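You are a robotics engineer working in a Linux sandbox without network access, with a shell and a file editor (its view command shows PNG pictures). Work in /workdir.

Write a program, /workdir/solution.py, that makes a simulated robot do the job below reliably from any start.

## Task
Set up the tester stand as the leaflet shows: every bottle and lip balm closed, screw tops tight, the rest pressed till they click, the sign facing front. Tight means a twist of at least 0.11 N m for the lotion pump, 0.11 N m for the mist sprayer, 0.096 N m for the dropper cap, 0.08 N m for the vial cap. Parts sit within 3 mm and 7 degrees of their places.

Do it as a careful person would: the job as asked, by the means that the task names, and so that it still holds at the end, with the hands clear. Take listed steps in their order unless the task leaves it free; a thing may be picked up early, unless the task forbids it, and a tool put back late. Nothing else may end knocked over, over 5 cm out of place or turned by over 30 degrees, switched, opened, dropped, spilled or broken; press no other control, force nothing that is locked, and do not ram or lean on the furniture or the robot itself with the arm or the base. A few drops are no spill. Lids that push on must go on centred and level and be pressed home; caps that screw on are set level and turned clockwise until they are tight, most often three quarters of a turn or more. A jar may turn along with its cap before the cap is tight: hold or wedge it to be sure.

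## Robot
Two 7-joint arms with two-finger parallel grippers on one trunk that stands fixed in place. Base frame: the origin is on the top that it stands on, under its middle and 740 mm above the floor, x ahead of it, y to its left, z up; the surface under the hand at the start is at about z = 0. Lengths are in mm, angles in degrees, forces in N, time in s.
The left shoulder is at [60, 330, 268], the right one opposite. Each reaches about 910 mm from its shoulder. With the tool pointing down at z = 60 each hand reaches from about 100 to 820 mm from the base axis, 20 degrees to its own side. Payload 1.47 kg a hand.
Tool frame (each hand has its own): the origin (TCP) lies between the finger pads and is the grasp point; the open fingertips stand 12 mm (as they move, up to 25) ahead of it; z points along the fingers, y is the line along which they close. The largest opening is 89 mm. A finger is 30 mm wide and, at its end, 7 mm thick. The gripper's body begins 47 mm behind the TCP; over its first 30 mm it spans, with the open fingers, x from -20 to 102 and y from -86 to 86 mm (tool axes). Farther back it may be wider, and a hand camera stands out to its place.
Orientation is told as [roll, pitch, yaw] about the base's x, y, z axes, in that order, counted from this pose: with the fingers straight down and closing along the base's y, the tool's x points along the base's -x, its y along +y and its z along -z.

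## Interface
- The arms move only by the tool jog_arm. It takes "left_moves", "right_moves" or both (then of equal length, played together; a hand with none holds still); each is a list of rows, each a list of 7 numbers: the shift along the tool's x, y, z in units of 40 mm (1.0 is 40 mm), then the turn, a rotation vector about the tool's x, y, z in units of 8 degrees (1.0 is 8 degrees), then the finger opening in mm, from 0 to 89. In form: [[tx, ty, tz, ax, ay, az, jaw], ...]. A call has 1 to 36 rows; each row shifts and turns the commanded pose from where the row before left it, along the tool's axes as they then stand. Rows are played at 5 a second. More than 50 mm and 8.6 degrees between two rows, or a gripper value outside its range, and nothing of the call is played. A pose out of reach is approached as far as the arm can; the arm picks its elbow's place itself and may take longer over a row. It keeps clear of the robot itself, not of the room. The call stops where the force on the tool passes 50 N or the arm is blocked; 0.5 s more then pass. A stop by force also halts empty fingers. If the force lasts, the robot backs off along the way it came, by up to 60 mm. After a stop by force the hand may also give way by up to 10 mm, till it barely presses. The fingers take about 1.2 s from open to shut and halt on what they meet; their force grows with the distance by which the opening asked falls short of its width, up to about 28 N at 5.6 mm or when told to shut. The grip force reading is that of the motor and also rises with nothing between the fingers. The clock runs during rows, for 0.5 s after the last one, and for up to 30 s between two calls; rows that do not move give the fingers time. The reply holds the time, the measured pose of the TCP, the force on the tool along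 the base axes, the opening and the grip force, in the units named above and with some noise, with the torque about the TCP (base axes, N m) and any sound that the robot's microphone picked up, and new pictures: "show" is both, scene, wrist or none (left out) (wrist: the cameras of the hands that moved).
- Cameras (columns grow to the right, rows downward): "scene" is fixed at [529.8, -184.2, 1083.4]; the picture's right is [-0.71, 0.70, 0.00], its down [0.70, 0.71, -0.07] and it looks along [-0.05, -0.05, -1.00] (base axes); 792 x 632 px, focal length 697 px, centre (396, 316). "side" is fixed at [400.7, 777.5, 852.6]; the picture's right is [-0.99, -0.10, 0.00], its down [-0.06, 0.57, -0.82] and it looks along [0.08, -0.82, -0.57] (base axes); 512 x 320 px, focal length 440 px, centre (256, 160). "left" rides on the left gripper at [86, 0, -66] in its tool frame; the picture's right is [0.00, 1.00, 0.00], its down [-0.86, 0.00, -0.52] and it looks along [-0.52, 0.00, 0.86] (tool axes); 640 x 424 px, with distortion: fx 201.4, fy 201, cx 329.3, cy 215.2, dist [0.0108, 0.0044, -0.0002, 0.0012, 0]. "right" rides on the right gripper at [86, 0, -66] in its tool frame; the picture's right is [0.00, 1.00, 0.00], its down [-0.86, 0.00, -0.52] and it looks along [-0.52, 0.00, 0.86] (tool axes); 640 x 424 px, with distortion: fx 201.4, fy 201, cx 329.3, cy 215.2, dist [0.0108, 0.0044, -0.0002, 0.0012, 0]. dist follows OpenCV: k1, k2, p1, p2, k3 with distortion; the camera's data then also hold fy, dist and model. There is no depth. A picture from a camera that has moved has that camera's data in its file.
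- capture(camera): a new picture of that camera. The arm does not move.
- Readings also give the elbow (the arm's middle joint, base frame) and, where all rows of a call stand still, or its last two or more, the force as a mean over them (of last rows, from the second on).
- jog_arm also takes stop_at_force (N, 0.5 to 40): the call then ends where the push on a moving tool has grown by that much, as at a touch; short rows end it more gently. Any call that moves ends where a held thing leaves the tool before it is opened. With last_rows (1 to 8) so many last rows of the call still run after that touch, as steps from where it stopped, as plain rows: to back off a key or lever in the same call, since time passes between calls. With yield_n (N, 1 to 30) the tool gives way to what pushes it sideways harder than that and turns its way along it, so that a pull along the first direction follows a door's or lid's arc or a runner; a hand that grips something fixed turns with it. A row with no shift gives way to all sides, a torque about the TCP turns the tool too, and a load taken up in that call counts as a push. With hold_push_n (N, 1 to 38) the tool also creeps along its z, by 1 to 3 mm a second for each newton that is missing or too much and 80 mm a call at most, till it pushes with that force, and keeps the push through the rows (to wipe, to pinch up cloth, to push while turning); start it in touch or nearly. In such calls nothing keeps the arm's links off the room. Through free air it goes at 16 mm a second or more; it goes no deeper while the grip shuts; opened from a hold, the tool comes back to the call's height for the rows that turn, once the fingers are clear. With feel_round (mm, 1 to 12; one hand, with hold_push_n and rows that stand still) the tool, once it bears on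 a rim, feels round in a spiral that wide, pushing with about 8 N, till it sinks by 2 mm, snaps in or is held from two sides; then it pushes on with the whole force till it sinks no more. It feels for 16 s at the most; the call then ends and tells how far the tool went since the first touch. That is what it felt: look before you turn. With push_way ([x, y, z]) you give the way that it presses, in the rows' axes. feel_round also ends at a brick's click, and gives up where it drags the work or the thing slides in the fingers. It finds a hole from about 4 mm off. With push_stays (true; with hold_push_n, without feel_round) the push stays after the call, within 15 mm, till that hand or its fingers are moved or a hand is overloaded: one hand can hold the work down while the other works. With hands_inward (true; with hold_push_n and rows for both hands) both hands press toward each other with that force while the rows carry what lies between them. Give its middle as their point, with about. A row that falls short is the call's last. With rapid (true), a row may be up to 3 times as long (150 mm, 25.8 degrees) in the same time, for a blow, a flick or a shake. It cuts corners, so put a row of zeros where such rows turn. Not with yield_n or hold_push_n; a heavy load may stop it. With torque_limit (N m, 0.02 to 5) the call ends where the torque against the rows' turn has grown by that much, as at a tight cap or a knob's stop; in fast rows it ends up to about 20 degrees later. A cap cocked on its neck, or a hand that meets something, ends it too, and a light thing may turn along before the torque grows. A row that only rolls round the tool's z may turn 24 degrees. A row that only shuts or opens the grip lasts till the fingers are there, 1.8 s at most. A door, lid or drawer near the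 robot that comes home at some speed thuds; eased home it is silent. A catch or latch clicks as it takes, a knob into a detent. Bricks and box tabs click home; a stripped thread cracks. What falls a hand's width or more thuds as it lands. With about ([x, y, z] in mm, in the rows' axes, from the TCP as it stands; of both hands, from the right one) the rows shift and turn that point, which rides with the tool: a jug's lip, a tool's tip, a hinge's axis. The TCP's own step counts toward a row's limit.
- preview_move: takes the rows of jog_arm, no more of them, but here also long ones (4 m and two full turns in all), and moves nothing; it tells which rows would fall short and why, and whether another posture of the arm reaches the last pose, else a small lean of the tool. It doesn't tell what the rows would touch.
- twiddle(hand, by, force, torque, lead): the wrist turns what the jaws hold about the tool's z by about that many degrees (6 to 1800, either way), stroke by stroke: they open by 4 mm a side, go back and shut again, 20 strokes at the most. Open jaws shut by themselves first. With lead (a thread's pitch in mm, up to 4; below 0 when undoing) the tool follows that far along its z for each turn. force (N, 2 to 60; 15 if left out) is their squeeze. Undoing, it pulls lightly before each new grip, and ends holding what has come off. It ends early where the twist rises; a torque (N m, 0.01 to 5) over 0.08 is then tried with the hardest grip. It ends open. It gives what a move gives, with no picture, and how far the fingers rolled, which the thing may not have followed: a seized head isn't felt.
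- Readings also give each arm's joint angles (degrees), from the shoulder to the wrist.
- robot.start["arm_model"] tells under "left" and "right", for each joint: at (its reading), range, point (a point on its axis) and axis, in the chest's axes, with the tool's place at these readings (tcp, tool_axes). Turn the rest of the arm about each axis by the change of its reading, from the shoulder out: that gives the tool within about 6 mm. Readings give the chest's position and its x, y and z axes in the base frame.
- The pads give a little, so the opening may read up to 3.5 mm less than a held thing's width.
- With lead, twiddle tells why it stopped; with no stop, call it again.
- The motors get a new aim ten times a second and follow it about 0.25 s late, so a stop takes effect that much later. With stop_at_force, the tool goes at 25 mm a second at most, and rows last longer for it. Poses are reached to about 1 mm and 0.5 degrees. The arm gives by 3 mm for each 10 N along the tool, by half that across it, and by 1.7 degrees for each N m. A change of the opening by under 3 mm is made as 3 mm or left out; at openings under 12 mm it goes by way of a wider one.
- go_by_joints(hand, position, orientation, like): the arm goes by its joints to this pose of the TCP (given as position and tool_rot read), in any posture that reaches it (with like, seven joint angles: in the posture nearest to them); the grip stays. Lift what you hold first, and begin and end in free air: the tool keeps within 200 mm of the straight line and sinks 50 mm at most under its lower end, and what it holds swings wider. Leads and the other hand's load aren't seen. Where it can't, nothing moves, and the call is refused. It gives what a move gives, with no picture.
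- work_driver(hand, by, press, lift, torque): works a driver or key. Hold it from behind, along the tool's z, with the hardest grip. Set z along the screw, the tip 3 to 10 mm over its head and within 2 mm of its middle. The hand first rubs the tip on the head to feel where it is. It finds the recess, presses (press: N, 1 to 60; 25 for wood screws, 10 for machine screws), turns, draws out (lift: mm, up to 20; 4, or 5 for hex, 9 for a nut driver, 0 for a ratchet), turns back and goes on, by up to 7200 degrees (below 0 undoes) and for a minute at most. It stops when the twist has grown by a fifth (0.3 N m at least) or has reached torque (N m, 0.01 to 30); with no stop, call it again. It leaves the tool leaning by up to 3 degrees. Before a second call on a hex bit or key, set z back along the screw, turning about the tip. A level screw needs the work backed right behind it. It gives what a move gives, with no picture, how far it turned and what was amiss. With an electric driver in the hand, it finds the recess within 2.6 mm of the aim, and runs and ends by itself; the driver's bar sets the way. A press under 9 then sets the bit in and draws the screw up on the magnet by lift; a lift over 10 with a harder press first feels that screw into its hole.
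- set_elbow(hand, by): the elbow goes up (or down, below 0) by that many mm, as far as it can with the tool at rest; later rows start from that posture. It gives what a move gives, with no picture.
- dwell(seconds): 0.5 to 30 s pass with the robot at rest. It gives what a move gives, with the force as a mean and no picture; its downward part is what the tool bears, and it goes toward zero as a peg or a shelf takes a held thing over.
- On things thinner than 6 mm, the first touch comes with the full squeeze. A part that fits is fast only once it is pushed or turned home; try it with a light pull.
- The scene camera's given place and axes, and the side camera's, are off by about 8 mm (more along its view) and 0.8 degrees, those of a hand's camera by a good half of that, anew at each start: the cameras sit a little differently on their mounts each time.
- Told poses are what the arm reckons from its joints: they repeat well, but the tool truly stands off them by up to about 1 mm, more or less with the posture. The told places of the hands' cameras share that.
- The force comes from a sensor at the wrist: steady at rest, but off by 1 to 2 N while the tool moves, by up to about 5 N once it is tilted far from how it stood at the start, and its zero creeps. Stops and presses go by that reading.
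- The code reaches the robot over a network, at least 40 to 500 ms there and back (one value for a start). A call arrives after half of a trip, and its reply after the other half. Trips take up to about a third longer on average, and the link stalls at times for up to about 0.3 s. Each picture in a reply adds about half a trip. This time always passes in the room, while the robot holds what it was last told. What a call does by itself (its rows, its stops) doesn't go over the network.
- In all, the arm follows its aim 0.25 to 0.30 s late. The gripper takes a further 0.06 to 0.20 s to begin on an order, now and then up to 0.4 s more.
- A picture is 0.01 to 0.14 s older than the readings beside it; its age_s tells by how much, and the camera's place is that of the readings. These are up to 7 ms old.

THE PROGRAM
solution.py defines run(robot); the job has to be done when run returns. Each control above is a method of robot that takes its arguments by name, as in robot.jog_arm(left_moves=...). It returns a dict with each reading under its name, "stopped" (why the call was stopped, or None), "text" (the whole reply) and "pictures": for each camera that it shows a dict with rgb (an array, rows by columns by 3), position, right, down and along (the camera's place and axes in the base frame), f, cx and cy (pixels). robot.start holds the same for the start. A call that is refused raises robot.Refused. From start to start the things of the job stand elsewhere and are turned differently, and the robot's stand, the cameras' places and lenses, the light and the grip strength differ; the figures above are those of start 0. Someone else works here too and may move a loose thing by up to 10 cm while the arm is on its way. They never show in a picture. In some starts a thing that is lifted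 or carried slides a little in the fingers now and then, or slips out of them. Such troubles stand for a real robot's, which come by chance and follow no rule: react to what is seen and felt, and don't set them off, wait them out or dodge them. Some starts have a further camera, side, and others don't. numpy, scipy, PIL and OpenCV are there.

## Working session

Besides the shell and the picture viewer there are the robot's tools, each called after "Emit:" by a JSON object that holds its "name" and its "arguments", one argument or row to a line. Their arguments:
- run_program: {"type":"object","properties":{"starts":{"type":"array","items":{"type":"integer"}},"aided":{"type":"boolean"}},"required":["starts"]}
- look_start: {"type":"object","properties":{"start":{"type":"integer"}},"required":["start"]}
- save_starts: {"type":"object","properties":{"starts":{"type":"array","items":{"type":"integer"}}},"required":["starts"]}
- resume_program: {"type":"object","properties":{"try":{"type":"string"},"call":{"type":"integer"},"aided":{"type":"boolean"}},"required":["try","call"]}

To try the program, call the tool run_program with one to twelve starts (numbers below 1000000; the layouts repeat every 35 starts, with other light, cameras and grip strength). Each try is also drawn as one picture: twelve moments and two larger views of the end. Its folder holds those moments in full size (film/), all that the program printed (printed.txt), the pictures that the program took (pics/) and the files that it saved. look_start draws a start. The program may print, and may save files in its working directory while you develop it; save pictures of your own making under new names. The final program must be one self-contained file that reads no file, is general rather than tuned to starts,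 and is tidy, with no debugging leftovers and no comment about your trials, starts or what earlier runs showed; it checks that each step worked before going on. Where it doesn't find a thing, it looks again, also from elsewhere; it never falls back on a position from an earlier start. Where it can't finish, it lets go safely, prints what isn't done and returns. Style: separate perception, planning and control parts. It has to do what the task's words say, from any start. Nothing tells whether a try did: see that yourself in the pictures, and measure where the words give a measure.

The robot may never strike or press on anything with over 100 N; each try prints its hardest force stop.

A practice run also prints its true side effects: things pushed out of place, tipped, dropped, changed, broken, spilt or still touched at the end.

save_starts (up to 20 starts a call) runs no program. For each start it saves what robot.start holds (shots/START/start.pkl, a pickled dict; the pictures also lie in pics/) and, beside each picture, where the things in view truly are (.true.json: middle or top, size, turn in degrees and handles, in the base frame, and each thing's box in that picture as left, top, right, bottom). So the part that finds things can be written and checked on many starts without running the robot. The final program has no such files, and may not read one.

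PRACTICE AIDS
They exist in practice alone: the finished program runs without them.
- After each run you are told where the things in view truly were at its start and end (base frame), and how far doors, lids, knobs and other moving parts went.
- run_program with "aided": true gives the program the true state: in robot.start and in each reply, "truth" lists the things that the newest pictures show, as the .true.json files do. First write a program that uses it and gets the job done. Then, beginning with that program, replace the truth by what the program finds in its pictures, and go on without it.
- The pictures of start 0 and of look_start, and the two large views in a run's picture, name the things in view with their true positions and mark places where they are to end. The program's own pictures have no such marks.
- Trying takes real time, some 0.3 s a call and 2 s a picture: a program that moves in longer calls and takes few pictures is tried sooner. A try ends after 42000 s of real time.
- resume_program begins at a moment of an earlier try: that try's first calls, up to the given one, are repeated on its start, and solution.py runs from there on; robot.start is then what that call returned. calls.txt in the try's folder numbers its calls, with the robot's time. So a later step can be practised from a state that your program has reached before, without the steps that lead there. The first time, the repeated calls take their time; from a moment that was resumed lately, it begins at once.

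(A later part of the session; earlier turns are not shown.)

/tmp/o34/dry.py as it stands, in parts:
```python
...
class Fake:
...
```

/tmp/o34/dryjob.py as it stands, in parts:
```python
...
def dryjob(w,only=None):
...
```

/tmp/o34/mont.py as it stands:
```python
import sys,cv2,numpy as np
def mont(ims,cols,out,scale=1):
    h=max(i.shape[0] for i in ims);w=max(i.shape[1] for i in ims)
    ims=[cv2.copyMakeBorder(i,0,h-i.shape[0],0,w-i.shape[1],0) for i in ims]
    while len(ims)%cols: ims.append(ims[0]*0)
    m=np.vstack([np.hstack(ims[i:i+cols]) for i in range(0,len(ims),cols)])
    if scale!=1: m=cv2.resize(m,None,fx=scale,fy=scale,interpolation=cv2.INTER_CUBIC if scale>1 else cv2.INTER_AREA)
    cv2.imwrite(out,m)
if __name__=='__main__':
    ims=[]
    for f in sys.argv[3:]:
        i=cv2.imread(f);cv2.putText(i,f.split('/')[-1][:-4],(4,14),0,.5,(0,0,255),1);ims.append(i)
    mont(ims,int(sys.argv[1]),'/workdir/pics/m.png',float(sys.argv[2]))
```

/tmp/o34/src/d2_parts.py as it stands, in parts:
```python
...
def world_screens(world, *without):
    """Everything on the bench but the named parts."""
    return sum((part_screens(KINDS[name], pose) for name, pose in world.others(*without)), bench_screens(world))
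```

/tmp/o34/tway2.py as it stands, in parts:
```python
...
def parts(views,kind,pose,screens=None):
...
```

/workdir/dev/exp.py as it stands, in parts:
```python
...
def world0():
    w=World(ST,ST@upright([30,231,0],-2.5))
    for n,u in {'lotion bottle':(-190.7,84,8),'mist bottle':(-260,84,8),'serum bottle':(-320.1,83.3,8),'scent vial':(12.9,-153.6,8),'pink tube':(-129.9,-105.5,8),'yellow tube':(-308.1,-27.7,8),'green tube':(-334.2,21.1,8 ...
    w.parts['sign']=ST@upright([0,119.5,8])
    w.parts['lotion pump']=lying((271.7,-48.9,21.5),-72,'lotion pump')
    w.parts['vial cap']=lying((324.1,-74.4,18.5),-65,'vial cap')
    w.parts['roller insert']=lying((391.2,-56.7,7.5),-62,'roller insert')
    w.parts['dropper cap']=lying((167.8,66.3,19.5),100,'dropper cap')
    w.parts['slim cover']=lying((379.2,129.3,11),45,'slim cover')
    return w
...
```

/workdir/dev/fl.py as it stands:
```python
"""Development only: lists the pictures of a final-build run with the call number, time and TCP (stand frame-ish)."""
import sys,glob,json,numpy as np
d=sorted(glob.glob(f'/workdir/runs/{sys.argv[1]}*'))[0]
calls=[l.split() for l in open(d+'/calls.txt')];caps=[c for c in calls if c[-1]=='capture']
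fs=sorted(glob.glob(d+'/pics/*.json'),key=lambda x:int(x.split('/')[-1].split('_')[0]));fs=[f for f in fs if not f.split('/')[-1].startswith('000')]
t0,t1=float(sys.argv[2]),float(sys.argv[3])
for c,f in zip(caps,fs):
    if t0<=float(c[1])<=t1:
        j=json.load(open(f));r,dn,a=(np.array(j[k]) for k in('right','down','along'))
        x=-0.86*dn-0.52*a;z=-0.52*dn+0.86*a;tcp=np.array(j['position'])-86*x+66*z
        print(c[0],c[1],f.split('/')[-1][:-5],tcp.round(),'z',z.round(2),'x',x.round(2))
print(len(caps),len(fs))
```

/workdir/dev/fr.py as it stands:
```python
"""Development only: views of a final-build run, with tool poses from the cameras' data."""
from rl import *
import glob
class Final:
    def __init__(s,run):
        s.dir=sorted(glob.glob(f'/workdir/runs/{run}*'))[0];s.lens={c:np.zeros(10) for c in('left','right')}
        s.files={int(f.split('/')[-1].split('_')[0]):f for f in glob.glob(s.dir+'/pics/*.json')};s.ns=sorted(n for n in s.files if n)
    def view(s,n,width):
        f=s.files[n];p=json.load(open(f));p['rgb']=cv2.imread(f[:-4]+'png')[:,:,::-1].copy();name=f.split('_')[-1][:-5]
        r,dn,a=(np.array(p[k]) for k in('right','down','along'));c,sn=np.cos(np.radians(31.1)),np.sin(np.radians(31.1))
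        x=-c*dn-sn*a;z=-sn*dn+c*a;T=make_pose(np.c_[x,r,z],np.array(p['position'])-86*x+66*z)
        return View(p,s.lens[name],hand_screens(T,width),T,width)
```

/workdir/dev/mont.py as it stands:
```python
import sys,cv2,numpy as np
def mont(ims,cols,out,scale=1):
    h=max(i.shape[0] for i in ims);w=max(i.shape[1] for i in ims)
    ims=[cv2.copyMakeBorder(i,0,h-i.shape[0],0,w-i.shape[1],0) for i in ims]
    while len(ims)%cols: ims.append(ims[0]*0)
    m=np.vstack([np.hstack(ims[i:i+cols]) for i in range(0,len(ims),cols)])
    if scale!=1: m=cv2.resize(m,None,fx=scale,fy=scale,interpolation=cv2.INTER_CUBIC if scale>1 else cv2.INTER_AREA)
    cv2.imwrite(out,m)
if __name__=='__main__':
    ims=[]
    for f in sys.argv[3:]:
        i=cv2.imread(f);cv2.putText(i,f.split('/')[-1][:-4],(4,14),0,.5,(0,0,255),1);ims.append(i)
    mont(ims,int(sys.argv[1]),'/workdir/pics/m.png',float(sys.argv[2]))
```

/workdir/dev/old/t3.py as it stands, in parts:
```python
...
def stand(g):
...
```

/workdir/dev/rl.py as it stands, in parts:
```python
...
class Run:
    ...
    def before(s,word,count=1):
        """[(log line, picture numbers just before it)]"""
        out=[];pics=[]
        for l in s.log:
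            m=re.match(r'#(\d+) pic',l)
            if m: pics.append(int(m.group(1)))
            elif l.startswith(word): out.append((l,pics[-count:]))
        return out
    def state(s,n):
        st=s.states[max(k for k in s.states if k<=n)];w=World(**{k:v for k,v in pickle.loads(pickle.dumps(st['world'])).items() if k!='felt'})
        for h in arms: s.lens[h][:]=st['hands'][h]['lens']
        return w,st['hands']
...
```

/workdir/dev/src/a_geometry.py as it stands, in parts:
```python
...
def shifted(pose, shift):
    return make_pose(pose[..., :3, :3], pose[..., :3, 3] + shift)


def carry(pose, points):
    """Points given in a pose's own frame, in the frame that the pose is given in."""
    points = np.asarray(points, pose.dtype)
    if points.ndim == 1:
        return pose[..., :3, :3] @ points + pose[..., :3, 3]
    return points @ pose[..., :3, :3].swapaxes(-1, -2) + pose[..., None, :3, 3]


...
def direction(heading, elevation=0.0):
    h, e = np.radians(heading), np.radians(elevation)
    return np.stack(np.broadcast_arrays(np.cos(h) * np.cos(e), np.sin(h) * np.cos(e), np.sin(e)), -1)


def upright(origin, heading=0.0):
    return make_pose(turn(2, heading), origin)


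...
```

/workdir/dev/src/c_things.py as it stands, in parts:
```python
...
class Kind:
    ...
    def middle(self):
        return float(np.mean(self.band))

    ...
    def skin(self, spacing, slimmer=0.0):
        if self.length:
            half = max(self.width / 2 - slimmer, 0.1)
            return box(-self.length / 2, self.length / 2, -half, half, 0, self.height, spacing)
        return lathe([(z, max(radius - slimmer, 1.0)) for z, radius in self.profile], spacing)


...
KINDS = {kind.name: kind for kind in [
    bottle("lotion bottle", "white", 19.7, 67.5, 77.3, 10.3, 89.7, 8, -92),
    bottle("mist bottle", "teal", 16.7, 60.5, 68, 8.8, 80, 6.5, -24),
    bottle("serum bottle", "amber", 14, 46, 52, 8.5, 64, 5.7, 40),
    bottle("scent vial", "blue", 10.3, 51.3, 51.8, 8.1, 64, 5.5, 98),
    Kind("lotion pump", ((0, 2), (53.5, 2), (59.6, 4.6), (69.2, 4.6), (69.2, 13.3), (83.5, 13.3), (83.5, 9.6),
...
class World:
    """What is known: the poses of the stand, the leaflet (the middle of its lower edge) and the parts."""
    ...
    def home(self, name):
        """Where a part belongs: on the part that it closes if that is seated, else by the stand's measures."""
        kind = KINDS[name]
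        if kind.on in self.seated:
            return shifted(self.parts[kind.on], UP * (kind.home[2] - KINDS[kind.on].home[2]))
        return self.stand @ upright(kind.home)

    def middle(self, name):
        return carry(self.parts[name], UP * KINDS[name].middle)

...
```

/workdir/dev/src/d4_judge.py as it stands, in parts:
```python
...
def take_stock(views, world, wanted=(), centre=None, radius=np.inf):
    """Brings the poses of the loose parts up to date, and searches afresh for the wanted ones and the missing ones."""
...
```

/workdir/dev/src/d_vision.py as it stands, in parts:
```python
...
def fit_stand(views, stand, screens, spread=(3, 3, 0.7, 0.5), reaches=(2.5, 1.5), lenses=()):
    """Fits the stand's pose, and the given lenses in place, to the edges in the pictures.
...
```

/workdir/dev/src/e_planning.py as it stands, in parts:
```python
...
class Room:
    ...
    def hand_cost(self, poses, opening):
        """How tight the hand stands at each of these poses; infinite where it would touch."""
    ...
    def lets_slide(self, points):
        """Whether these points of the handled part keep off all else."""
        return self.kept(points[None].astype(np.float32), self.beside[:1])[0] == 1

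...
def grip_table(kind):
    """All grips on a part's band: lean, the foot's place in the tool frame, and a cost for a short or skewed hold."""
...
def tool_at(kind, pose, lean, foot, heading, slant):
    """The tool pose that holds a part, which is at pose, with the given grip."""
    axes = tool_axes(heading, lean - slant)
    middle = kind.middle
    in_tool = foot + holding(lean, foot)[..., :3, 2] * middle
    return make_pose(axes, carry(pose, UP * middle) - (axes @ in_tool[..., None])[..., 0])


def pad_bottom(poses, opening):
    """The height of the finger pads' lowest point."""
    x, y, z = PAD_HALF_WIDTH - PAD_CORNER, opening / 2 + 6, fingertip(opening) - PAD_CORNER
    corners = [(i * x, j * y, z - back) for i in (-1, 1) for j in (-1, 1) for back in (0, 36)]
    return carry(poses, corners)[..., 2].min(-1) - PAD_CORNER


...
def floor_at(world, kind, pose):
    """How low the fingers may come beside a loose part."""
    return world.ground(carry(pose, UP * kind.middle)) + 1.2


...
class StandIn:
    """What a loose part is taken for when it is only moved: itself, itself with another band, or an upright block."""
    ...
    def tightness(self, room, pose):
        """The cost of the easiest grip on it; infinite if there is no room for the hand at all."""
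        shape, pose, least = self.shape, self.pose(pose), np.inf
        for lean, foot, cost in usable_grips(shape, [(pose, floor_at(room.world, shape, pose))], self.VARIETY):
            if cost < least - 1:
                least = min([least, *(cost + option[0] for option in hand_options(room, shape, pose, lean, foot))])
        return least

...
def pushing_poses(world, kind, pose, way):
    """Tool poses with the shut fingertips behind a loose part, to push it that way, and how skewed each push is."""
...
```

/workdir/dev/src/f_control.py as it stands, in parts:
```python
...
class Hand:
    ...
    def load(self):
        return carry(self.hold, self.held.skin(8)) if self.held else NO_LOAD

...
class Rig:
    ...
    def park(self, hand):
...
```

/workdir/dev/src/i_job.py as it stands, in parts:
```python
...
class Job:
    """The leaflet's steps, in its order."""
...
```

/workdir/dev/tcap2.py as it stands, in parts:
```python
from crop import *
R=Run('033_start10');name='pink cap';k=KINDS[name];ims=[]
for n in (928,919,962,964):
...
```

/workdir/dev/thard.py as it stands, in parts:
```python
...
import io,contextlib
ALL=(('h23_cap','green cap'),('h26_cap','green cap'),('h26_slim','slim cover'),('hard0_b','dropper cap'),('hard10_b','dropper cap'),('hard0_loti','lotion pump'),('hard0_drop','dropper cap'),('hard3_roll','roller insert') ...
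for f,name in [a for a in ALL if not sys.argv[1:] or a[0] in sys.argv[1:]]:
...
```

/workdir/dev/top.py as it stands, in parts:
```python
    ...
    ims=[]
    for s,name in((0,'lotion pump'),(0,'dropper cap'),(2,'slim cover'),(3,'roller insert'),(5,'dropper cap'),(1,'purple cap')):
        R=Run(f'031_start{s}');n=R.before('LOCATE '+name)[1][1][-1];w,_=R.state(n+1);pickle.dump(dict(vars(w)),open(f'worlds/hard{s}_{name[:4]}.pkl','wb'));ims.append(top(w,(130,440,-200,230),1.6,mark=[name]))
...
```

```bash
cd /workdir/dev; cat > t65.py <<'EOF'
from fr import *
from dryjob import dryjob
import io,contextlib
r=Run('034_start30');w,h=r.state(max(r.states))
print(w.stand[:3,3],w.leaflet[:3,3])
F=Final('041_start65')
vs=[F.view(n,56) for n in (1006,1008,1031,1060,1058,1062)]
for n in KINDS:
    if list(KINDS).index(n)<=list(KINDS).index('pink cap'): w.parts[n]=w.home(n);w.seated.add(n);w.closed.add(n)
    else: w.seated.discard(n);w.closed.discard(n)
w.parts['sign']=w.stand@upright([0,119.5,8])
st,sh=fit_stand(vs,w.stand,world_screens(w));print(sh,st[:3,3]);w.stand=st
for n in('yellow cap','green cap','purple cap'): w.parts.pop(n)
take_stock(vs,w,['yellow cap','green cap'])
for n in('yellow cap','green cap'): print(n,carry(np.linalg.inv(w.stand),w.middle(n)),w.parts[n][:3,2])
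w.parts['purple cap']=upright([336,37,0])
for n in w.seated: w.parts[n]=w.stand@upright(KINDS[n].home)
w.missing=set()
pickle.dump({k:v for k,v in w.__dict__.items()},open('worlds/h65_cap.pkl','wb'))
EOF
python t65.py; grep -n "yellow cap\|green cap\|pink cap\|purple cap" /workdir/runs/034_start30/out.txt | grep -v SURVEY | head -30 | cut -c1-170
```

```text
[ 517.7 -331.9   -1. ] [ 385.8 -552.2   -0.1]
0.2920634920634921 [ 517.6 -331.6   -1. ]
yellow cap [196.7  76.   17.4] [0. 0. 1.]
green cap [241.7 129.2  17.4] [-0.  0.  1.]
1059:STEP pink cap
1068:LOCATE pink cap set() [402.9  10.7   9.4] [ 0.6 -2.9 -0.7] h-29 t0
1069:PLAN pink cap 5.0 right span17 [ 0.  -0.  28.5] (15, 0, 35, 1.9) (-65, 0, 35, 1.2)
1073:SIGHT pink cap 0.84 0.82 n65 d0.50 [-0.1  0.2  0. ]
1076:SIGHT pink cap 0.85 0.88 n75 d0.50 [0.1 0.1 0.1]
1097:INSERT pink cap gap -1.0 foot 61.8 [ 0.8 -0.4]
1101:SEATED pink cap 0.82 n60 d0.46 [-0.3 -0.4  0. ] [-89.1 -42.4  63.5]
1106:SEATED pink cap 0.89 n82 d0.51 [-0.2  0.1  0. ] [-88.9 -42.3  63.5]
1115:PRESS pink cap first 1.3 last 0.0 top 79.8 1
1117:STEP yellow cap
1128:LOCATE yellow cap set() [200.3  79.7  18.2] [-0.1  0.9 -0.1] h-144 t0
1129:PLAN yellow cap 27.4 right span17 [-8.2  0.  30. ] (-15, -5, 35, 19.5) (25, -5, 35, 0.8)
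1140:SIGHT yellow cap 1.00 1.00 n49 d0.49 [ 0.   0.7 -0. ]
1143:SIGHT yellow cap 0.90 0.82 n74 d0.49 [-0.1  0.1 -0.1]
1168:LOCATE yellow cap set() [228.2 -49.5  17.6] [ 0.6 -0.5 -0.8] h-128 t0
1169:PLAN yellow cap 3.8 right span17 [ 0.   0.  28.5] (5, 0, 35, 0.8) (-55, 0, 35, 1.1)
1173:SIGHT yellow cap 0.98 0.98 n64 d0.50 [ 0. -0. -0.]
1176:SIGHT yellow cap 0.91 0.85 n75 d0.50 [-0.2  0.4 -0.1]
1197:INSERT yellow cap gap -0.6 foot 62.4 [ 0.2 -0.4]
1201:SEATED yellow cap 0.90 n67 d0.47 [-0.3  0.3 -0. ] [-29.  -42.9  63.7]
1206:SEATED yellow cap 0.77 n81 d0.51 [ 0.4 -0.3  0. ] [-29.5 -43.   63.7]
1215:PRESS yellow cap first 1.2 last 0.0 top 80.0 1
1217:STEP green cap
1229:LOCATE green cap set() [246.3 133.8  17.6] [ 0.2  0.8 -0.5] h-73 t0
1230:PLAN green cap 12.9 right span17 [ 0.  -0.  28.5] (-95, 0, 35, 9.4) (-255, 0, 35, 1.6)
1238:SIGHT green cap 0.94 0.94 n48 d0.47 [ 0.2  0.6 -0. ]
1241:SIGHT green cap 0.93 0.86 n42 d0.46 [ 0.3  0.1 -0.1]
1270:INSERT green cap gap 0.8 foot 63.7 [0.2 0.2]
1274:SEATED green cap 0.84 n86 d0.48 [0.6 0.8 0. ] [ 29.6 -42.4  63.6]
1279:SEATED green cap 0.85 n87 d0.50 [0.  0.2 0. ] [ 29.7 -42.6  63.6]
```

```bash
cd /workdir/dev; cat > t65.py <<'EOF'
from fr import *
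from dryjob import dryjob
import io,contextlib
r=Run('034_start30');w0,h=r.state(1128+0) if False else (None,None)
l,p=[x for x in r.before('PLAN yellow cap')][0]
w,h=r.state(p[0]+1)
print(w.closed)
base=pickle.dumps(w)
pickle.dump(dict(w.__dict__),open('worlds/h65_cap.pkl','wb'))
for d in ((0,0),(-1,1),(-1,0),(0,1),(-1.5,-1),(1,1.5),(-2,2)):
    w=pickle.loads(base);w.missing=set()
    w.parts['yellow cap']=w.stand@upright([200.3+d[0],79.7+d[1],9])
    t=time.process_time();buf=io.StringIO()
    with contextlib.redirect_stdout(buf): job=dryjob(w,['yellow cap'])
    print(d,f'{time.process_time()-t:.0f}s','yellow cap' in w.closed,[l[:100] for l in buf.getvalue().split('\n') if l.startswith(('Trouble','!!!','PLAN','NUDGE'))],flush=True)
EOF
python build.py >/dev/null; python t65.py; python build.py final
```

```text
{'vial cap', 'yellow tube', 'pink cap', 'lotion pump', 'mist bottle', 'pink tube', 'lotion bottle', 'green tube', 'mist sprayer', 'scent vial', 'roller insert', 'wide cover', 'purple tube', 'dropper cap', 'serum bottle', 'slim cover'}
(0, 0) 5s False ['Trouble: no way is found to bring the yellow cap to its place.', 'Trouble: no way is found to bring the yellow cap to its place.']
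(-1, 1) 6s False ['Trouble: no way is found to bring the yellow cap to its place.', 'Trouble: no way is found to bring the yellow cap to its place.']
(-1, 0) 5s False ['Trouble: no way is found to bring the yellow cap to its place.', 'Trouble: no way is found to bring the yellow cap to its place.']
(0, 1) 5s False ['Trouble: no way is found to bring the yellow cap to its place.', 'Trouble: no way is found to bring the yellow cap to its place.']
(-1.5, -1) 6s False ['Trouble: no way is found to bring the yellow cap to its place.', 'Trouble: no way is found to bring the yellow cap to its place.']
(1, 1.5) 6s False ['Trouble: no way is found to bring the yellow cap to its place.', 'Trouble: no way is found to bring the yellow cap to its place.']
(-2, 2) 5s False ['Trouble: no way is found to bring the yellow cap to its place.', 'Trouble: no way is found to bring the yellow cap to its place.']
3378 lines
```

```bash
cd /workdir/dev; cat > t65b.py <<'EOF'
from dryjob import *
w=World(**pickle.load(open('worlds/h65_cap.pkl','rb')));w.missing=set();name='yellow cap';k=KINDS[name]
w.parts[name]=w.stand@upright([200.3,79.7,9])
robot=Fake({'left':np.array([51.1,-4.4,4.1,99.1,.4,85.3,-124.9]),'right':np.array([-72.5,-22.3,44.2,121.2,15.8,75.7,145.5])})
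job=Job(robot);job.rig.world=w;job.rig.park(job.rig.left);hand=job.rig.right
room=job.rig.room(hand,handled=name);pose=w.parts[name]
print('tight',StandIn(k,k).tightness(room,pose))
res=[]
lean,foot,cost=grip_table(k)
ok=(lean>=-60)&(lean<=100)
lean,foot,cost=lean[ok],foot[ok],cost[ok]
sp=pad_bottom(tool_at(k,pose,lean,foot,0.,0.),k.width)-floor_at(w,k,pose)
ok=(sp>=0)&(sp<4);lean,foot,cost=lean[ok],foot[ok],cost[ok];print(len(lean))
for hd in range(0,360,5):
    P=tool_at(k,pose,lean,foot,hd+135.,0.)
    for op in (25,29,35):
        c=room.hand_cost(P,op)+cost
        for i in np.flatnonzero(np.isfinite(c)): res.append((round(c[i],1),hd,op,lean[i],foot[i].round(1).tolist(),round(cost[i],1)))
res.sort();print(len(res));seen=set()
for r in res:
    if (r[1],r[3]) not in seen and len(seen)<25: seen.add((r[1],r[3]));print(r)
room=job.rig.room(hand,[name])
for a in range(0,360,15):
    way=direction(a+135.);poses,skew=pushing_poses(w,k,pose,way);t=room.hand_cost(poses,0)
    print(a,np.isfinite(t).sum(),(t+skew).min().round(1),[int(room.lets_slide(carry(shifted(pose,way*l),k.skin(3.,3.)))) for l in (0,4,8,16,28)],[round(float(StandIn(k,k).tightness(room,shifted(pose,way*l))),1) for l in (16,28)] if np.isfinite(t).any() else '')
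EOF
python t65b.py
```

```text
tight inf
1372
68
(np.float64(8.9), 310, 35, np.float64(50.0), [-14.8, -0.0, 25.1], np.float64(0.9))
(np.float64(10.5), 125, 35, np.float64(60.0), [-14.2, -0.0, 28.2], np.float64(5.5))
(np.float64(10.7), 125, 35, np.float64(65.0), [-16.1, -0.0, 27.5], np.float64(5.7))
(np.float64(11.1), 310, 35, np.float64(55.0), [-19.8, -0.0, 24.4], np.float64(3.1))
(np.float64(13.0), 120, 35, np.float64(65.0), [-16.1, -0.0, 26.0], np.float64(3.0))
(np.float64(13.2), 310, 35, np.float64(45.0), [-11.2, -0.0, 30.2], np.float64(5.2))
(np.float64(14.7), 115, 35, np.float64(65.0), [-16.1, -0.0, 27.5], np.float64(5.7))
(np.float64(15.2), 105, 35, np.float64(20.0), [7.3, 0.0, 33.9], np.float64(7.2))
(np.float64(15.2), 285, 35, np.float64(-20.0), [-7.3, -0.0, 33.9], np.float64(7.2))
(np.float64(15.5), 120, 35, np.float64(60.0), [-14.2, -0.0, 28.2], np.float64(5.5))
(np.float64(17.3), 115, 35, np.float64(50.0), [-10.3, -0.0, 31.1], np.float64(7.3))
(np.float64(18.3), 120, 35, np.float64(55.0), [-12.3, -0.0, 28.9], np.float64(5.3))
(np.float64(18.7), 130, 25, np.float64(65.0), [-16.1, -0.0, 27.5], np.float64(5.7))
(np.float64(20.0), 115, 35, np.float64(45.0), [-8.2, -0.0, 31.7], np.float64(7.0))
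(np.float64(20.3), 120, 35, np.float64(50.0), [-10.3, -0.0, 31.1], np.float64(7.3))
(np.float64(22.7), 310, 35, np.float64(40.0), [-6.1, 0.0, 32.3], np.float64(6.7))
(np.float64(24.6), 305, 35, np.float64(45.0), [-12.7, -0.0, 28.7], np.float64(3.6))
(np.float64(27.7), 115, 35, np.float64(40.0), [-6.1, 0.0, 32.3], np.float64(6.7))
(np.float64(27.7), 295, 35, np.float64(-40.0), [6.1, 0.0, 32.3], np.float64(6.7))
(np.float64(28.0), 120, 35, np.float64(45.0), [-8.2, -0.0, 31.7], np.float64(7.0))
0 0 inf [1, 1, 1, 1, 1] 
15 7 8.2 [1, 1, 1, 1, 1] [inf, 16.1]
30 28 3.3 [1, 1, 1, 1, 1] [inf, 16.1]
45 61 2.4 [1, 1, 1, 1, 1] [inf, 17.3]
60 76 0.5 [1, 1, 1, 1, 1] [inf, 17.2]
75 103 0.6 [1, 1, 1, 1, 1] [inf, 12.2]
90 98 0.5 [1, 1, 0, 1, 1] [inf, 9.2]
105 60 0.6 [1, 0, 0, 0, 1] [inf, 15.9]
120 56 0.5 [1, 0, 0, 0, 0] [inf, 18.2]
135 34 1.6 [1, 0, 0, 0, 0] [inf, inf]
150 24 1.4 [1, 0, 0, 0, 0] [inf, inf]
165 6 7.2 [1, 0, 0, 0, 0] [inf, 21.0]
180 2 9.4 [1, 0, 0, 0, 1] [inf, 17.1]
195 0 inf [1, 0, 0, 0, 1] 
210 0 inf [1, 1, 0, 1, 1] 
225 0 inf [1, 1, 1, 1, 1] 
240 12 4.3 [1, 1, 1, 1, 1] [3.6, 1.4]
255 5 10.3 [1, 1, 1, 1, 1] [2.9, 2.2]
270 2 9.1 [1, 1, 1, 1, 1] [2.6, 2.2]
285 0 inf [1, 1, 1, 1, 1] 
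300 0 inf [1, 1, 1, 1, 1] 
315 0 inf [1, 1, 1, 1, 1] 
330 0 inf [1, 1, 1, 1, 1] 
345 0 inf [1, 1, 1, 1, 1] 
```

```bash
cd /workdir/dev; python fl.py 041_start72 1560 1790 | tail -32; grep -c . /workdir/runs/041_start72/calls.txt; grep -l "sign slipped\|sign has slid\|sign has shifted" /workdir/runs/*/out.txt /workdir/runs/*/printed.txt 2>/dev/null; grep -h "slipped out" /workdir/runs/0[34]*/printed.txt | sed 's/.*: the //' | sort | uniq -c | sort -rn; ls -d /workdir/runs/0[34]* | wc -l
```

```text
1054 1691.9 1122_right [ 501. -412.  162.] z [ 0.   -0.33 -0.95] x [ 0.01 -0.95  0.33]
1056 1693.6 1124_right [ 400. -354.  162.] z [-0.16 -0.29 -0.95] x [-0.48 -0.82  0.33]
1058 1695.2 1126_right [ 403. -478.  162.] z [-0.29 -0.16 -0.95] x [-0.82 -0.48  0.33]
1061 1701.1 1129_left [ 413. -109.  156.] z [-0.13 -0.5  -0.86] x [-0.22 -0.83  0.52]
1063 1703.5 1131_left [360. -37. 156.] z [-0.45 -0.26 -0.86] x [-0.75 -0.43  0.52]
1065 1705.6 1133_left [ 226. -141.  156.] z [-0.45 -0.26 -0.86] x [-0.75 -0.43  0.52]
1069 1711.2 1137_right [ 722. -524.  186.] z [ 0.45 -0.26 -0.86] x [ 0.74 -0.43  0.52]
1071 1712.4 1139_right [ 642. -436.  162.] z [ 0.31 -0.08 -0.95] x [ 0.92 -0.25  0.33]
1075 1717.0 1143_right [ 558. -310.  161.] z [ 0.   -0.33 -0.95] x [-0.   -0.95  0.33]
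1077 1718.6 1145_right [ 433. -239.  161.] z [-0.08 -0.32 -0.95] x [-0.25 -0.92  0.33]
1079 1720.2 1147_right [ 310. -201.  161.] z [-0.28 -0.17 -0.95] x [-0.82 -0.48  0.33]
1082 1728.0 1150_left [251. -43. 156.] z [-0.52 -0.   -0.86] x [-0.86 -0.    0.52]
1085 1732.2 1153_left [ 215. -194.  155.] z [-0.14 -0.5  -0.86] x [-0.22 -0.83  0.52]
1088 1734.8 1156_left [407. -10. 156.] z [ 0.13 -0.5  -0.86] x [ 0.22 -0.83  0.52]
1092 1740.3 1160_right [ 708. -637.  186.] z [ 0.26 -0.45 -0.86] x [ 0.43 -0.74  0.52]
1094 1742.8 1162_right [ 746. -427.  186.] z [ 0.5   0.13 -0.86] x [0.83 0.23 0.51]
1096 1744.2 1164_right [ 592. -572.  161.] z [ 0.32 -0.09 -0.95] x [ 0.92 -0.25  0.33]
1099 1747.0 1167_right [ 650. -273.  162.] z [ 0.31 -0.09 -0.95] x [ 0.92 -0.25  0.33]
1101 1748.9 1169_right [ 546. -164.  161.] z [ 0.23 -0.23 -0.95] x [ 0.68 -0.67  0.33]
1104 1751.9 1172_right [ 337. -284.  186.] z [-0.45 -0.26 -0.86] x [-0.74 -0.43  0.52]
1107 1760.4 1175_right [ 497. -414.  162.] z [ 0.16 -0.28 -0.95] x [ 0.48 -0.82  0.33]
1109 1762.4 1177_right [ 400. -353.  162.] z [-0.17 -0.28 -0.95] x [-0.47 -0.82  0.33]
1111 1763.9 1179_right [ 403. -478.  162.] z [-0.29 -0.17 -0.95] x [-0.82 -0.47  0.33]
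1114 1769.1 1182_left [ 412. -111.  156.] z [-0.14 -0.5  -0.86] x [-0.22 -0.83  0.51]
1116 1770.7 1184_left [359. -36. 155.] z [-0.45 -0.26 -0.86] x [-0.74 -0.43  0.52]
1118 1772.0 1186_left [ 225. -142.  156.] z [-0.45 -0.26 -0.86] x [-0.75 -0.43  0.52]
1122 1777.5 1190_right [ 728. -517.  186.] z [ 0.36 -0.37 -0.86] x [ 0.61 -0.61  0.52]
1124 1779.1 1192_right [ 643. -436.  161.] z [ 0.32 -0.08 -0.95] x [ 0.92 -0.24  0.33]
1128 1783.8 1197_right [ 557. -310.  161.] z [ 0.01 -0.33 -0.95] x [ 0.   -0.95  0.33]
1130 1785.4 1199_right [ 433. -240.  161.] z [-0.09 -0.31 -0.95] x [-0.25 -0.92  0.32]
1132 1787.1 1201_right [ 310. -201.  161.] z [-0.28 -0.17 -0.95] x [-0.82 -0.47  0.33]
662 662
2158
/workdir/runs/038_start59/printed.txt
/workdir/runs/041_start72/printed.txt
      3 yellow tube slipped out of the fingers.
      3 roller insert slipped out of the fingers.
      2 slim cover slipped out of the fingers.
      2 sign slipped out of the fingers.
      2 serum bottle slipped out of the fingers.
      2 pink tube slipped out of the fingers.
      2 pink cap slipped out of the fingers.
      2 green tube slipped out of the fingers.
      1 purple tube slipped out of the fingers.
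      1 mist sprayer slipped out of the fingers.
      1 mist bottle slipped out of the fingers.
      1 lotion pump slipped out of the fingers.
      1 lotion bottle slipped out of the fingers.
      1 dropper cap slipped out of the fingers.
91
```

```bash
cd /workdir/dev; python fl.py 041_start72 1560 1692 | tail -14; sed -n 1030,1056p /workdir/runs/041_start72/calls.txt | tr '\n' ';'; echo; cat /workdir/runs/038_start59/printed.txt | head -5; ls /workdir/runs/038_start59/pics | wc -l; grep -n "STEP sign" -A45 /workdir/runs/040_start36/out.txt | cut -c1-150 | head -50
```

```text
1017 1634.5 1084_right [ 311. -201.  161.] z [-0.28 -0.17 -0.95] x [-0.82 -0.47  0.33]
1020 1642.8 1087_left [251. -41. 156.] z [-0.52 -0.   -0.86] x [-0.86 -0.    0.52]
1023 1647.7 1090_left [ 216. -194.  156.] z [-0.13 -0.5  -0.86] x [-0.22 -0.83  0.52]
1026 1650.2 1093_left [407. -10. 156.] z [ 0.13 -0.5  -0.86] x [ 0.22 -0.83  0.52]
1030 1655.6 1097_right [ 708. -637.  187.] z [ 0.26 -0.45 -0.86] x [ 0.43 -0.74  0.52]
1032 1658.1 1099_right [ 747. -427.  186.] z [ 0.5   0.14 -0.86] x [0.83 0.23 0.52]
1034 1659.6 1101_right [ 593. -571.  161.] z [ 0.31 -0.09 -0.95] x [ 0.92 -0.25  0.33]
1037 1662.6 1104_right [ 650. -273.  161.] z [ 0.31 -0.08 -0.95] x [ 0.92 -0.25  0.32]
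1039 1664.5 1106_right [ 546. -163.  161.] z [ 0.23 -0.23 -0.95] x [ 0.67 -0.67  0.33]
1042 1667.5 1109_right [ 338. -284.  186.] z [-0.45 -0.26 -0.86] x [-0.75 -0.43  0.52]
1046 1678.8 1113_right [ 385. -420.   71.] z [-0.09  0.03 -1.  ] x [ 0.97 -0.26 -0.09]
1051 1685.9 1118_right [ 404. -425.   69.] z [-0.12  0.03 -1.  ] x [-0.96  0.26  0.12]
1054 1691.9 1122_right [ 501. -412.  162.] z [ 0.   -0.33 -0.95] x [ 0.01 -0.95  0.33]
662 662
1030 1655.6 s capture;1031 1658.0 s go_by_joints;1032 1658.1 s capture;1033 1659.5 s go_by_joints;1034 1659.6 s capture;1035 1661.5 s go_by_joints;1036 1662.5 s go_by_joints;1037 1662.6 s capture;1038 1664.4 s go_by_joints;1039 1664.5 s capture;1040 1666.2 s go_by_joints;1041 1667.4 s go_by_joints;1042 1667.5 s capture;1043 1675.2 s go_by_joints;1044 1677.1 s go_by_joints;1045 1678.8 s go_by_joints;1046 1678.8 s capture;1047 1680.7 s go_by_joints;1048 1681.9 s go_by_joints;1049 1684.5 s go_by_joints;1050 1685.8 s go_by_joints;1051 1685.9 s capture;1052 1689.6 s jog_arm;1053 1691.9 s go_by_joints;1054 1691.9 s capture;1055 1693.5 s go_by_joints;1056 1693.6 s capture;
Trouble: the sign slipped out of the fingers.
The stand is set up.
476
1352:STEP sign
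1353-#1049 1760s R jog1  p[447.1,-203.0,155.2] r[-0,-0,-180] F[-0.8,0.3,0.0] M[-0.050,-0.140,-0.050] w56.3 g0 
1354-#1050 1762s R go_by_j dq0 q[108,40,-110,134,37,73,-45]  p[424.9,-281.7,179.0] r[-1,-6,-158] F[-0.8,0.5,-0.3] M[-0.060,-0.120,-0.040] w56.3 g0 
1355-#1051 1763s R go_by_j dq1 q[106,37,-115,141,32,64,-76]  p[414.4,-365.5,166.9] r[0,-5,-135] F[-1.0,0.5,0.0] M[-0.060,-0.160,-0.030] w56.3 g0 
1356-#1052 pic right
1357-#1053 1766s R go_by_j dq3 q[109,39,-123,146,37,63,11]  p[395.7,-387.6,169.6] r[-0,0,129] F[-0.5,0.5,0.1] M[-0.060,-0.090,-0.040] w56.3 g0 
1358-#1054 1768s R go_by_j dq5 q[112,40,-130,151,39,62,89]  p[377.3,-402.1,166.9] r[0,-5,45] F[-0.9,0.4,0.1] M[-0.050,-0.140,-0.050] w56.3 g0 
1359-#1055 pic right
1360-LOCATE sign set() [  1.1 121.2 104.4] [-0.7  0.9 -0.7] h33 t1
1361-PLAN sign 2.5 right span4 [ -0.2   0.9 110. ] (-180, 0, 22, 2.1) (-180, 0, 22, 0.5)
1362-#1056 1771s R jog1  p[377.5,-402.0,166.9] r[0,-5,45] F[-0.7,0.8,0.1] M[-0.110,-0.120,-0.050] w22.3 g0 
1363-#1057 1774s R go_by_j dq3 q[114,41,-134,137,29,76,9]  p[395.6,-382.5,249.5] r[-0,0,135] F[-1.0,0.2,-0.5] M[-0.020,-0.160,-0.040] w22.3 g0 
1364-#1058 pic right
1365-SIGHT sign 1.00 1.00 n68 d0.54 [-0.1  0.8 -0. ]
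1366-#1059 1779s R jog4 {'stop_at_force': 10.0} p[395.1,-382.0,146.1] r[0,0,135] F[-0.9,-0.1,0.1] M[0.020,-0.140,-0.030] w22.3 g0 
1367-#1060 pic right
1368-SIGHT sign 0.99 0.97 n107 d0.36 [ 0.4 -0.   0. ]
1369-#1061 1781s R jog5 {'stop_at_force': 4.0} p[395.6,-381.6,128.8] r[-0,-0,135] F[-0.8,0.2,0.0] M[-0.020,-0.120,-0.050] w22.3 g0 
1370-#1062 1782s R jog3 {'stop_at_force': 4.0} p[396.1,-381.7,117.9] r[-1,0,135] F[-1.0,0.4,0.1] M[-0.050,-0.160,-0.040] w22.3 g0 
1371-#1063 1783s R jog1  p[395.9,-381.7,117.7] r[-0,0,135] F[-1.7,-0.4,0.1] M[-0.070,-0.060,-0.070] w4.0 g26 
1372-#1064 1785s R jog5  p[394.8,-382.2,250.2] r[-1,0,135] F[-0.5,0.1,-0.4] M[-0.010,-0.100,-0.050] w4.0 g26 
1373-#1065 pic right
1374-HOLD 0.97 n68 d0.49 [-0.2 -0.   0.1] 0.2
1375-#1066 1787s R go_by_j dq4 q[115,34,-129,127,26,78,20]  p[439.4,-340.2,276.8] r[0,0,135] F[-0.7,0.1,-0.2] M[-0.010,-0.120,-0.040] w4.0 g26 
1376-#1067 pic right
1377-HOLD 1.00 n65 d0.53 [0.1 0.3 0.1] 0.1
1378-#1068 1792s R jog4 {'stop_at_force': 10.0} p[464.9,-365.6,182.6] r[-0,0,135] F[-0.8,0.2,-0.4] M[-0.010,-0.120,-0.040] w4.0 g26 
1379-#1069 pic right
1380-#1070 1795s R jog3 {'stop_at_force': 10.0} p[413.2,-315.3,181.5] r[-0,0,135] F[-1.1,0.2,-0.4] M[-0.020,-0.180,-0.040] w4.0 g26 
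1381-#1071 pic right
1382-HOLD 1.00 n134 d0.48 [ 0.  -0.2 -0.1] 0.1
1383-WAYUP False
1384-STAND 0.54 [-0.7  0.2 -0.4]
1385-#1072 1798s R jog2 {'stop_at_force': 10.0} p[433.1,-346.4,174.7] r[0,0,135] F[-1.2,0.2,-0.2] M[-0.020,-0.180,-0.040] w4.0 g25 
1386-#1073 1802s R jog22 {'stop_at_force': 7.0} p[432.6,-347.0,159.9] r[0,0,135] F[-1.1,0.2,0.6] M[0.050,-0.070,-0.030] w4.0 g26 STOP19 touch
1387-SQUARE -0.5 [-0.3  0.7 -0.5]
1388-#1074 1803s R jog1  p[432.2,-346.7,171.9] r[0,0,135] F[-0.7,0.6,-0.3] M[-0.080,-0.120,-0.040] w4.0 g26 
1389-#1075 1804s R jog1  p[439.4,-340.9,171.1] r[0,-4,135] F[-0.8,0.2,-0.4] M[-0.030,-0.130,-0.050] w4.0 g26 
1390-#1076 1807s R jog12 {'stop_at_force': 4.0} p[439.5,-340.9,159.6] r[-0,-4,135] F[-0.7,0.5,-0.4] M[-0.080,-0.110,-0.040] w4.0 g26 
1391-#1077 1809s R jog7 {'stop_at_force': 6.0} p[445.1,-347.0,157.8] r[-0,-5,135] F[-4.1,3.9,1.0] M[0.230,0.090,-0.020] w4.0 g26 
1392-#1078 1812s R jog11 {'stop_at_force': 5.0} p[439.1,-340.3,148.3] r[-0,0,135] F[-2.6,2.4,-0.9] M[0.260,0.090,0.000] w4.0 g26 
1393-TIP 0.0 -3.0 0.3 False [-0.5 -0.1  4.6] [-0.5 -0.3  4.2]
1394-#1079 1814s R jog9 {'stop_at_force': 6.0} p[438.6,-340.5,143.9] r[-0,1,135] F[-1.4,0.5,0.5] M[0.090,0.030,0.000] w4.0 g26 STOP8 touch
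1395-INSERT sign gap -0.0 foot 34.1 [ 0.8 -1.2]
1396-#1080 1816s R jog8  p[438.5,-340.4,144.0] r[0,1,135] F[-0.6,0.3,-0.1] M[-0.040,-0.110,-0.040] w7.9 g0 
1397-#1081 1819s R jog11  p[438.4,-340.4,176.2] r[0,1,135] F[-1.0,0.4,0.1] M[-0.040,-0.160,-0.040] w7.9 g0 
```

```bash
cd /workdir/dev; python fl.py 041_start72 1450 1560 | tail -32; awk '$2>1480 && $2<1550' /workdir/runs/041_start72/calls.txt | tr '\n' ';'
```

```text
887 1451.3 950_right [200. -61.  78.] z [ 0.  0. -1.] x [-0.5   0.87 -0.  ]
889 1453.0 952_right [200. -61.  56.] z [ 0. -0. -1.] x [-0.5   0.87 -0.  ]
894 1458.7 957_right [200. -61.  78.] z [-0.    0.01 -1.  ] x [-0.5   0.87  0.01]
897 1462.2 960_right [ 526. -279.  150.] z [-0. -0. -1.] x [ 0.65  0.77 -0.01]
899 1464.8 962_right [ 502. -308.  170.] z [ 0.  0. -1.] x [0.65 0.77 0.  ]
901 1468.5 964_right [ 527. -281.  128.] z [ 0.01 -0.01 -1.  ] x [0.64 0.77 0.  ]
907 1479.0 970_right [ 526. -279.  149.] z [ 0.  0. -1.] x [0.65 0.77 0.  ]
911 1483.2 974_right [ 526. -280.  132.] z [-0. -0. -1.] x [ 0.5   0.87 -0.  ]
923 1503.9 986_right [ 268. -226.   65.] z [-0.14 -0.5  -0.86] x [-0.22 -0.83  0.52]
926 1506.4 989_right [ 268. -226.   64.] z [-0.13 -0.5  -0.86] x [-0.22 -0.83  0.52]
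928 1507.9 991_right [ 272. -213.   73.] z [-0.17 -0.66 -0.73] x [-0.19 -0.71  0.69]
935 1521.8 998_right [ 258. -264.  131.] z [ 0. -0. -1.] x [0.77 0.65 0.  ]
937 1525.3 1001_right [ 258. -263.   64.] z [ 0.  0. -1.] x [0.77 0.64 0.  ]
942 1531.2 1006_right [ 259. -264.  132.] z [ 0.  0. -1.] x [0.76 0.65 0.  ]
950 1540.2 1016_right [ 482. -237.  165.] z [-0.   -0.   -1.01] x [-0.77 -0.65  0.  ]
952 1542.5 1018_right [ 510. -215.  170.] z [-0. -0. -1.] x [-0.77 -0.65  0.  ]
954 1545.5 1020_right [ 482. -238.  129.] z [-0. -0. -1.] x [-0.77 -0.64  0.  ]
960 1556.5 1026_right [ 482. -237.  165.] z [ 0.  0. -1.] x [-0.77 -0.64 -0.  ]
662 662
908 1480.6 s jog_arm;909 1481.7 s go_by_joints;910 1483.2 s jog_arm;911 1483.2 s capture;912 1485.2 s jog_arm;913 1488.3 s jog_arm;914 1489.9 s jog_arm;915 1491.7 s jog_arm;916 1493.2 s jog_arm;917 1494.4 s jog_arm;918 1495.4 s jog_arm;919 1497.3 s jog_arm;920 1500.2 s go_by_joints;921 1502.3 s go_by_joints;922 1503.9 s go_by_joints;923 1503.9 s capture;924 1505.3 s jog_arm;925 1506.3 s go_by_joints;926 1506.4 s capture;927 1507.8 s go_by_joints;928 1507.9 s capture;929 1514.3 s jog_arm;930 1515.5 s jog_arm;931 1517.2 s go_by_joints;932 1519.0 s go_by_joints;933 1520.7 s go_by_joints;934 1521.8 s go_by_joints;935 1521.8 s capture;936 1525.2 s jog_arm;937 1525.3 s capture;938 1527.0 s jog_arm;939 1528.2 s jog_arm;940 1529.6 s jog_arm;941 1531.2 s jog_arm;942 1531.2 s capture;943 1533.1 s go_by_joints;944 1534.3 s go_by_joints;945 1535.5 s go_by_joints;946 1536.6 s go_by_joints;947 1537.7 s go_by_joints;948 1538.8 s go_by_joints;949 1540.1 s go_by_joints;950 1540.2 s capture;951 1542.4 s jog_arm;952 1542.5 s capture;953 1545.4 s jog_arm;954 1545.5 s capture;955 1547.0 s jog_arm;956 1548.0 s jog_arm;
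```

```bash
cd /workdir/dev; python fl.py 041_start72 1556 1635 | head -22; awk '$2>1570 && $2<1612' /workdir/runs/041_start72/calls.txt | tr '\n' ';'
```

```text
960 1556.5 1026_right [ 482. -237.  165.] z [ 0.  0. -1.] x [-0.77 -0.64 -0.  ]
964 1561.0 1030_right [ 482. -237.  133.] z [ 0.  0. -1.] x [-0.65 -0.77 -0.  ]
976 1580.4 1042_right [ 449. -399.  166.] z [-0.06 -0.06 -1.  ] x [ 0.71  0.71 -0.09]
979 1585.3 1045_right [ 412. -437.  166.] z [ 0.06  0.06 -1.  ] x [-0.71 -0.71 -0.09]
982 1591.0 1048_right [ 431. -417.  249.] z [-0.   -0.   -1.01] x [ 0.71 -0.71  0.  ]
984 1595.9 1050_right [ 431. -418.  144.] z [ 0.  0. -1.] x [ 0.71 -0.71  0.  ]
989 1601.7 1055_right [ 432. -417.  233.] z [ 0. -0. -1.] x [ 0.71 -0.71  0.  ]
992 1605.6 1059_right [ 499. -409.  162.] z [ 0.08 -0.32 -0.95] x [ 0.25 -0.92  0.33]
994 1608.0 1061_right [ 403. -355.  162.] z [-0.32 -0.09 -0.95] x [-0.92 -0.25  0.33]
996 1610.1 1063_right [ 403. -473.  162.] z [-0.28 -0.17 -0.95] x [-0.82 -0.47  0.33]
999 1616.2 1066_left [ 413. -111.  156.] z [-0.13 -0.5  -0.86] x [-0.22 -0.83  0.52]
1001 1617.9 1068_left [359. -37. 156.] z [-0.45 -0.26 -0.86] x [-0.74 -0.43  0.52]
1003 1619.9 1070_left [ 226. -142.  156.] z [-0.45 -0.26 -0.86] x [-0.74 -0.43  0.52]
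1007 1624.7 1074_right [ 728. -516.  186.] z [ 0.37 -0.36 -0.86] x [ 0.61 -0.61  0.52]
1009 1626.5 1076_right [ 642. -436.  161.] z [ 0.32 -0.09 -0.95] x [ 0.92 -0.24  0.33]
1013 1631.2 1080_right [ 558. -310.  161.] z [ 0.   -0.33 -0.95] x [ 0.   -0.95  0.33]
1015 1632.9 1082_right [ 433. -240.  161.] z [-0.08 -0.32 -0.95] x [-0.25 -0.92  0.33]
1017 1634.5 1084_right [ 311. -201.  161.] z [-0.28 -0.17 -0.95] x [-0.82 -0.47  0.33]
662 662
969 1570.2 s jog_arm;970 1571.4 s jog_arm;971 1572.4 s jog_arm;972 1574.0 s jog_arm;973 1576.7 s go_by_joints;974 1578.0 s go_by_joints;975 1580.3 s go_by_joints;976 1580.4 s capture;977 1583.0 s go_by_joints;978 1585.2 s go_by_joints;979 1585.3 s capture;980 1588.6 s jog_arm;981 1590.9 s go_by_joints;982 1591.0 s capture;983 1595.8 s jog_arm;984 1595.9 s capture;985 1597.6 s jog_arm;986 1598.8 s jog_arm;987 1600.2 s jog_arm;988 1601.7 s jog_arm;989 1601.7 s capture;990 1603.4 s jog_arm;991 1605.5 s go_by_joints;992 1605.6 s capture;993 1607.9 s go_by_joints;994 1608.0 s capture;995 1610.0 s go_by_joints;996 1610.1 s capture;
```

```bash
cd /workdir/dev; python mont.py 2 1 /workdir/runs/041_start72/pics/{1050,1055,1061,1113}_right.png
```

```text
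(no output)
```

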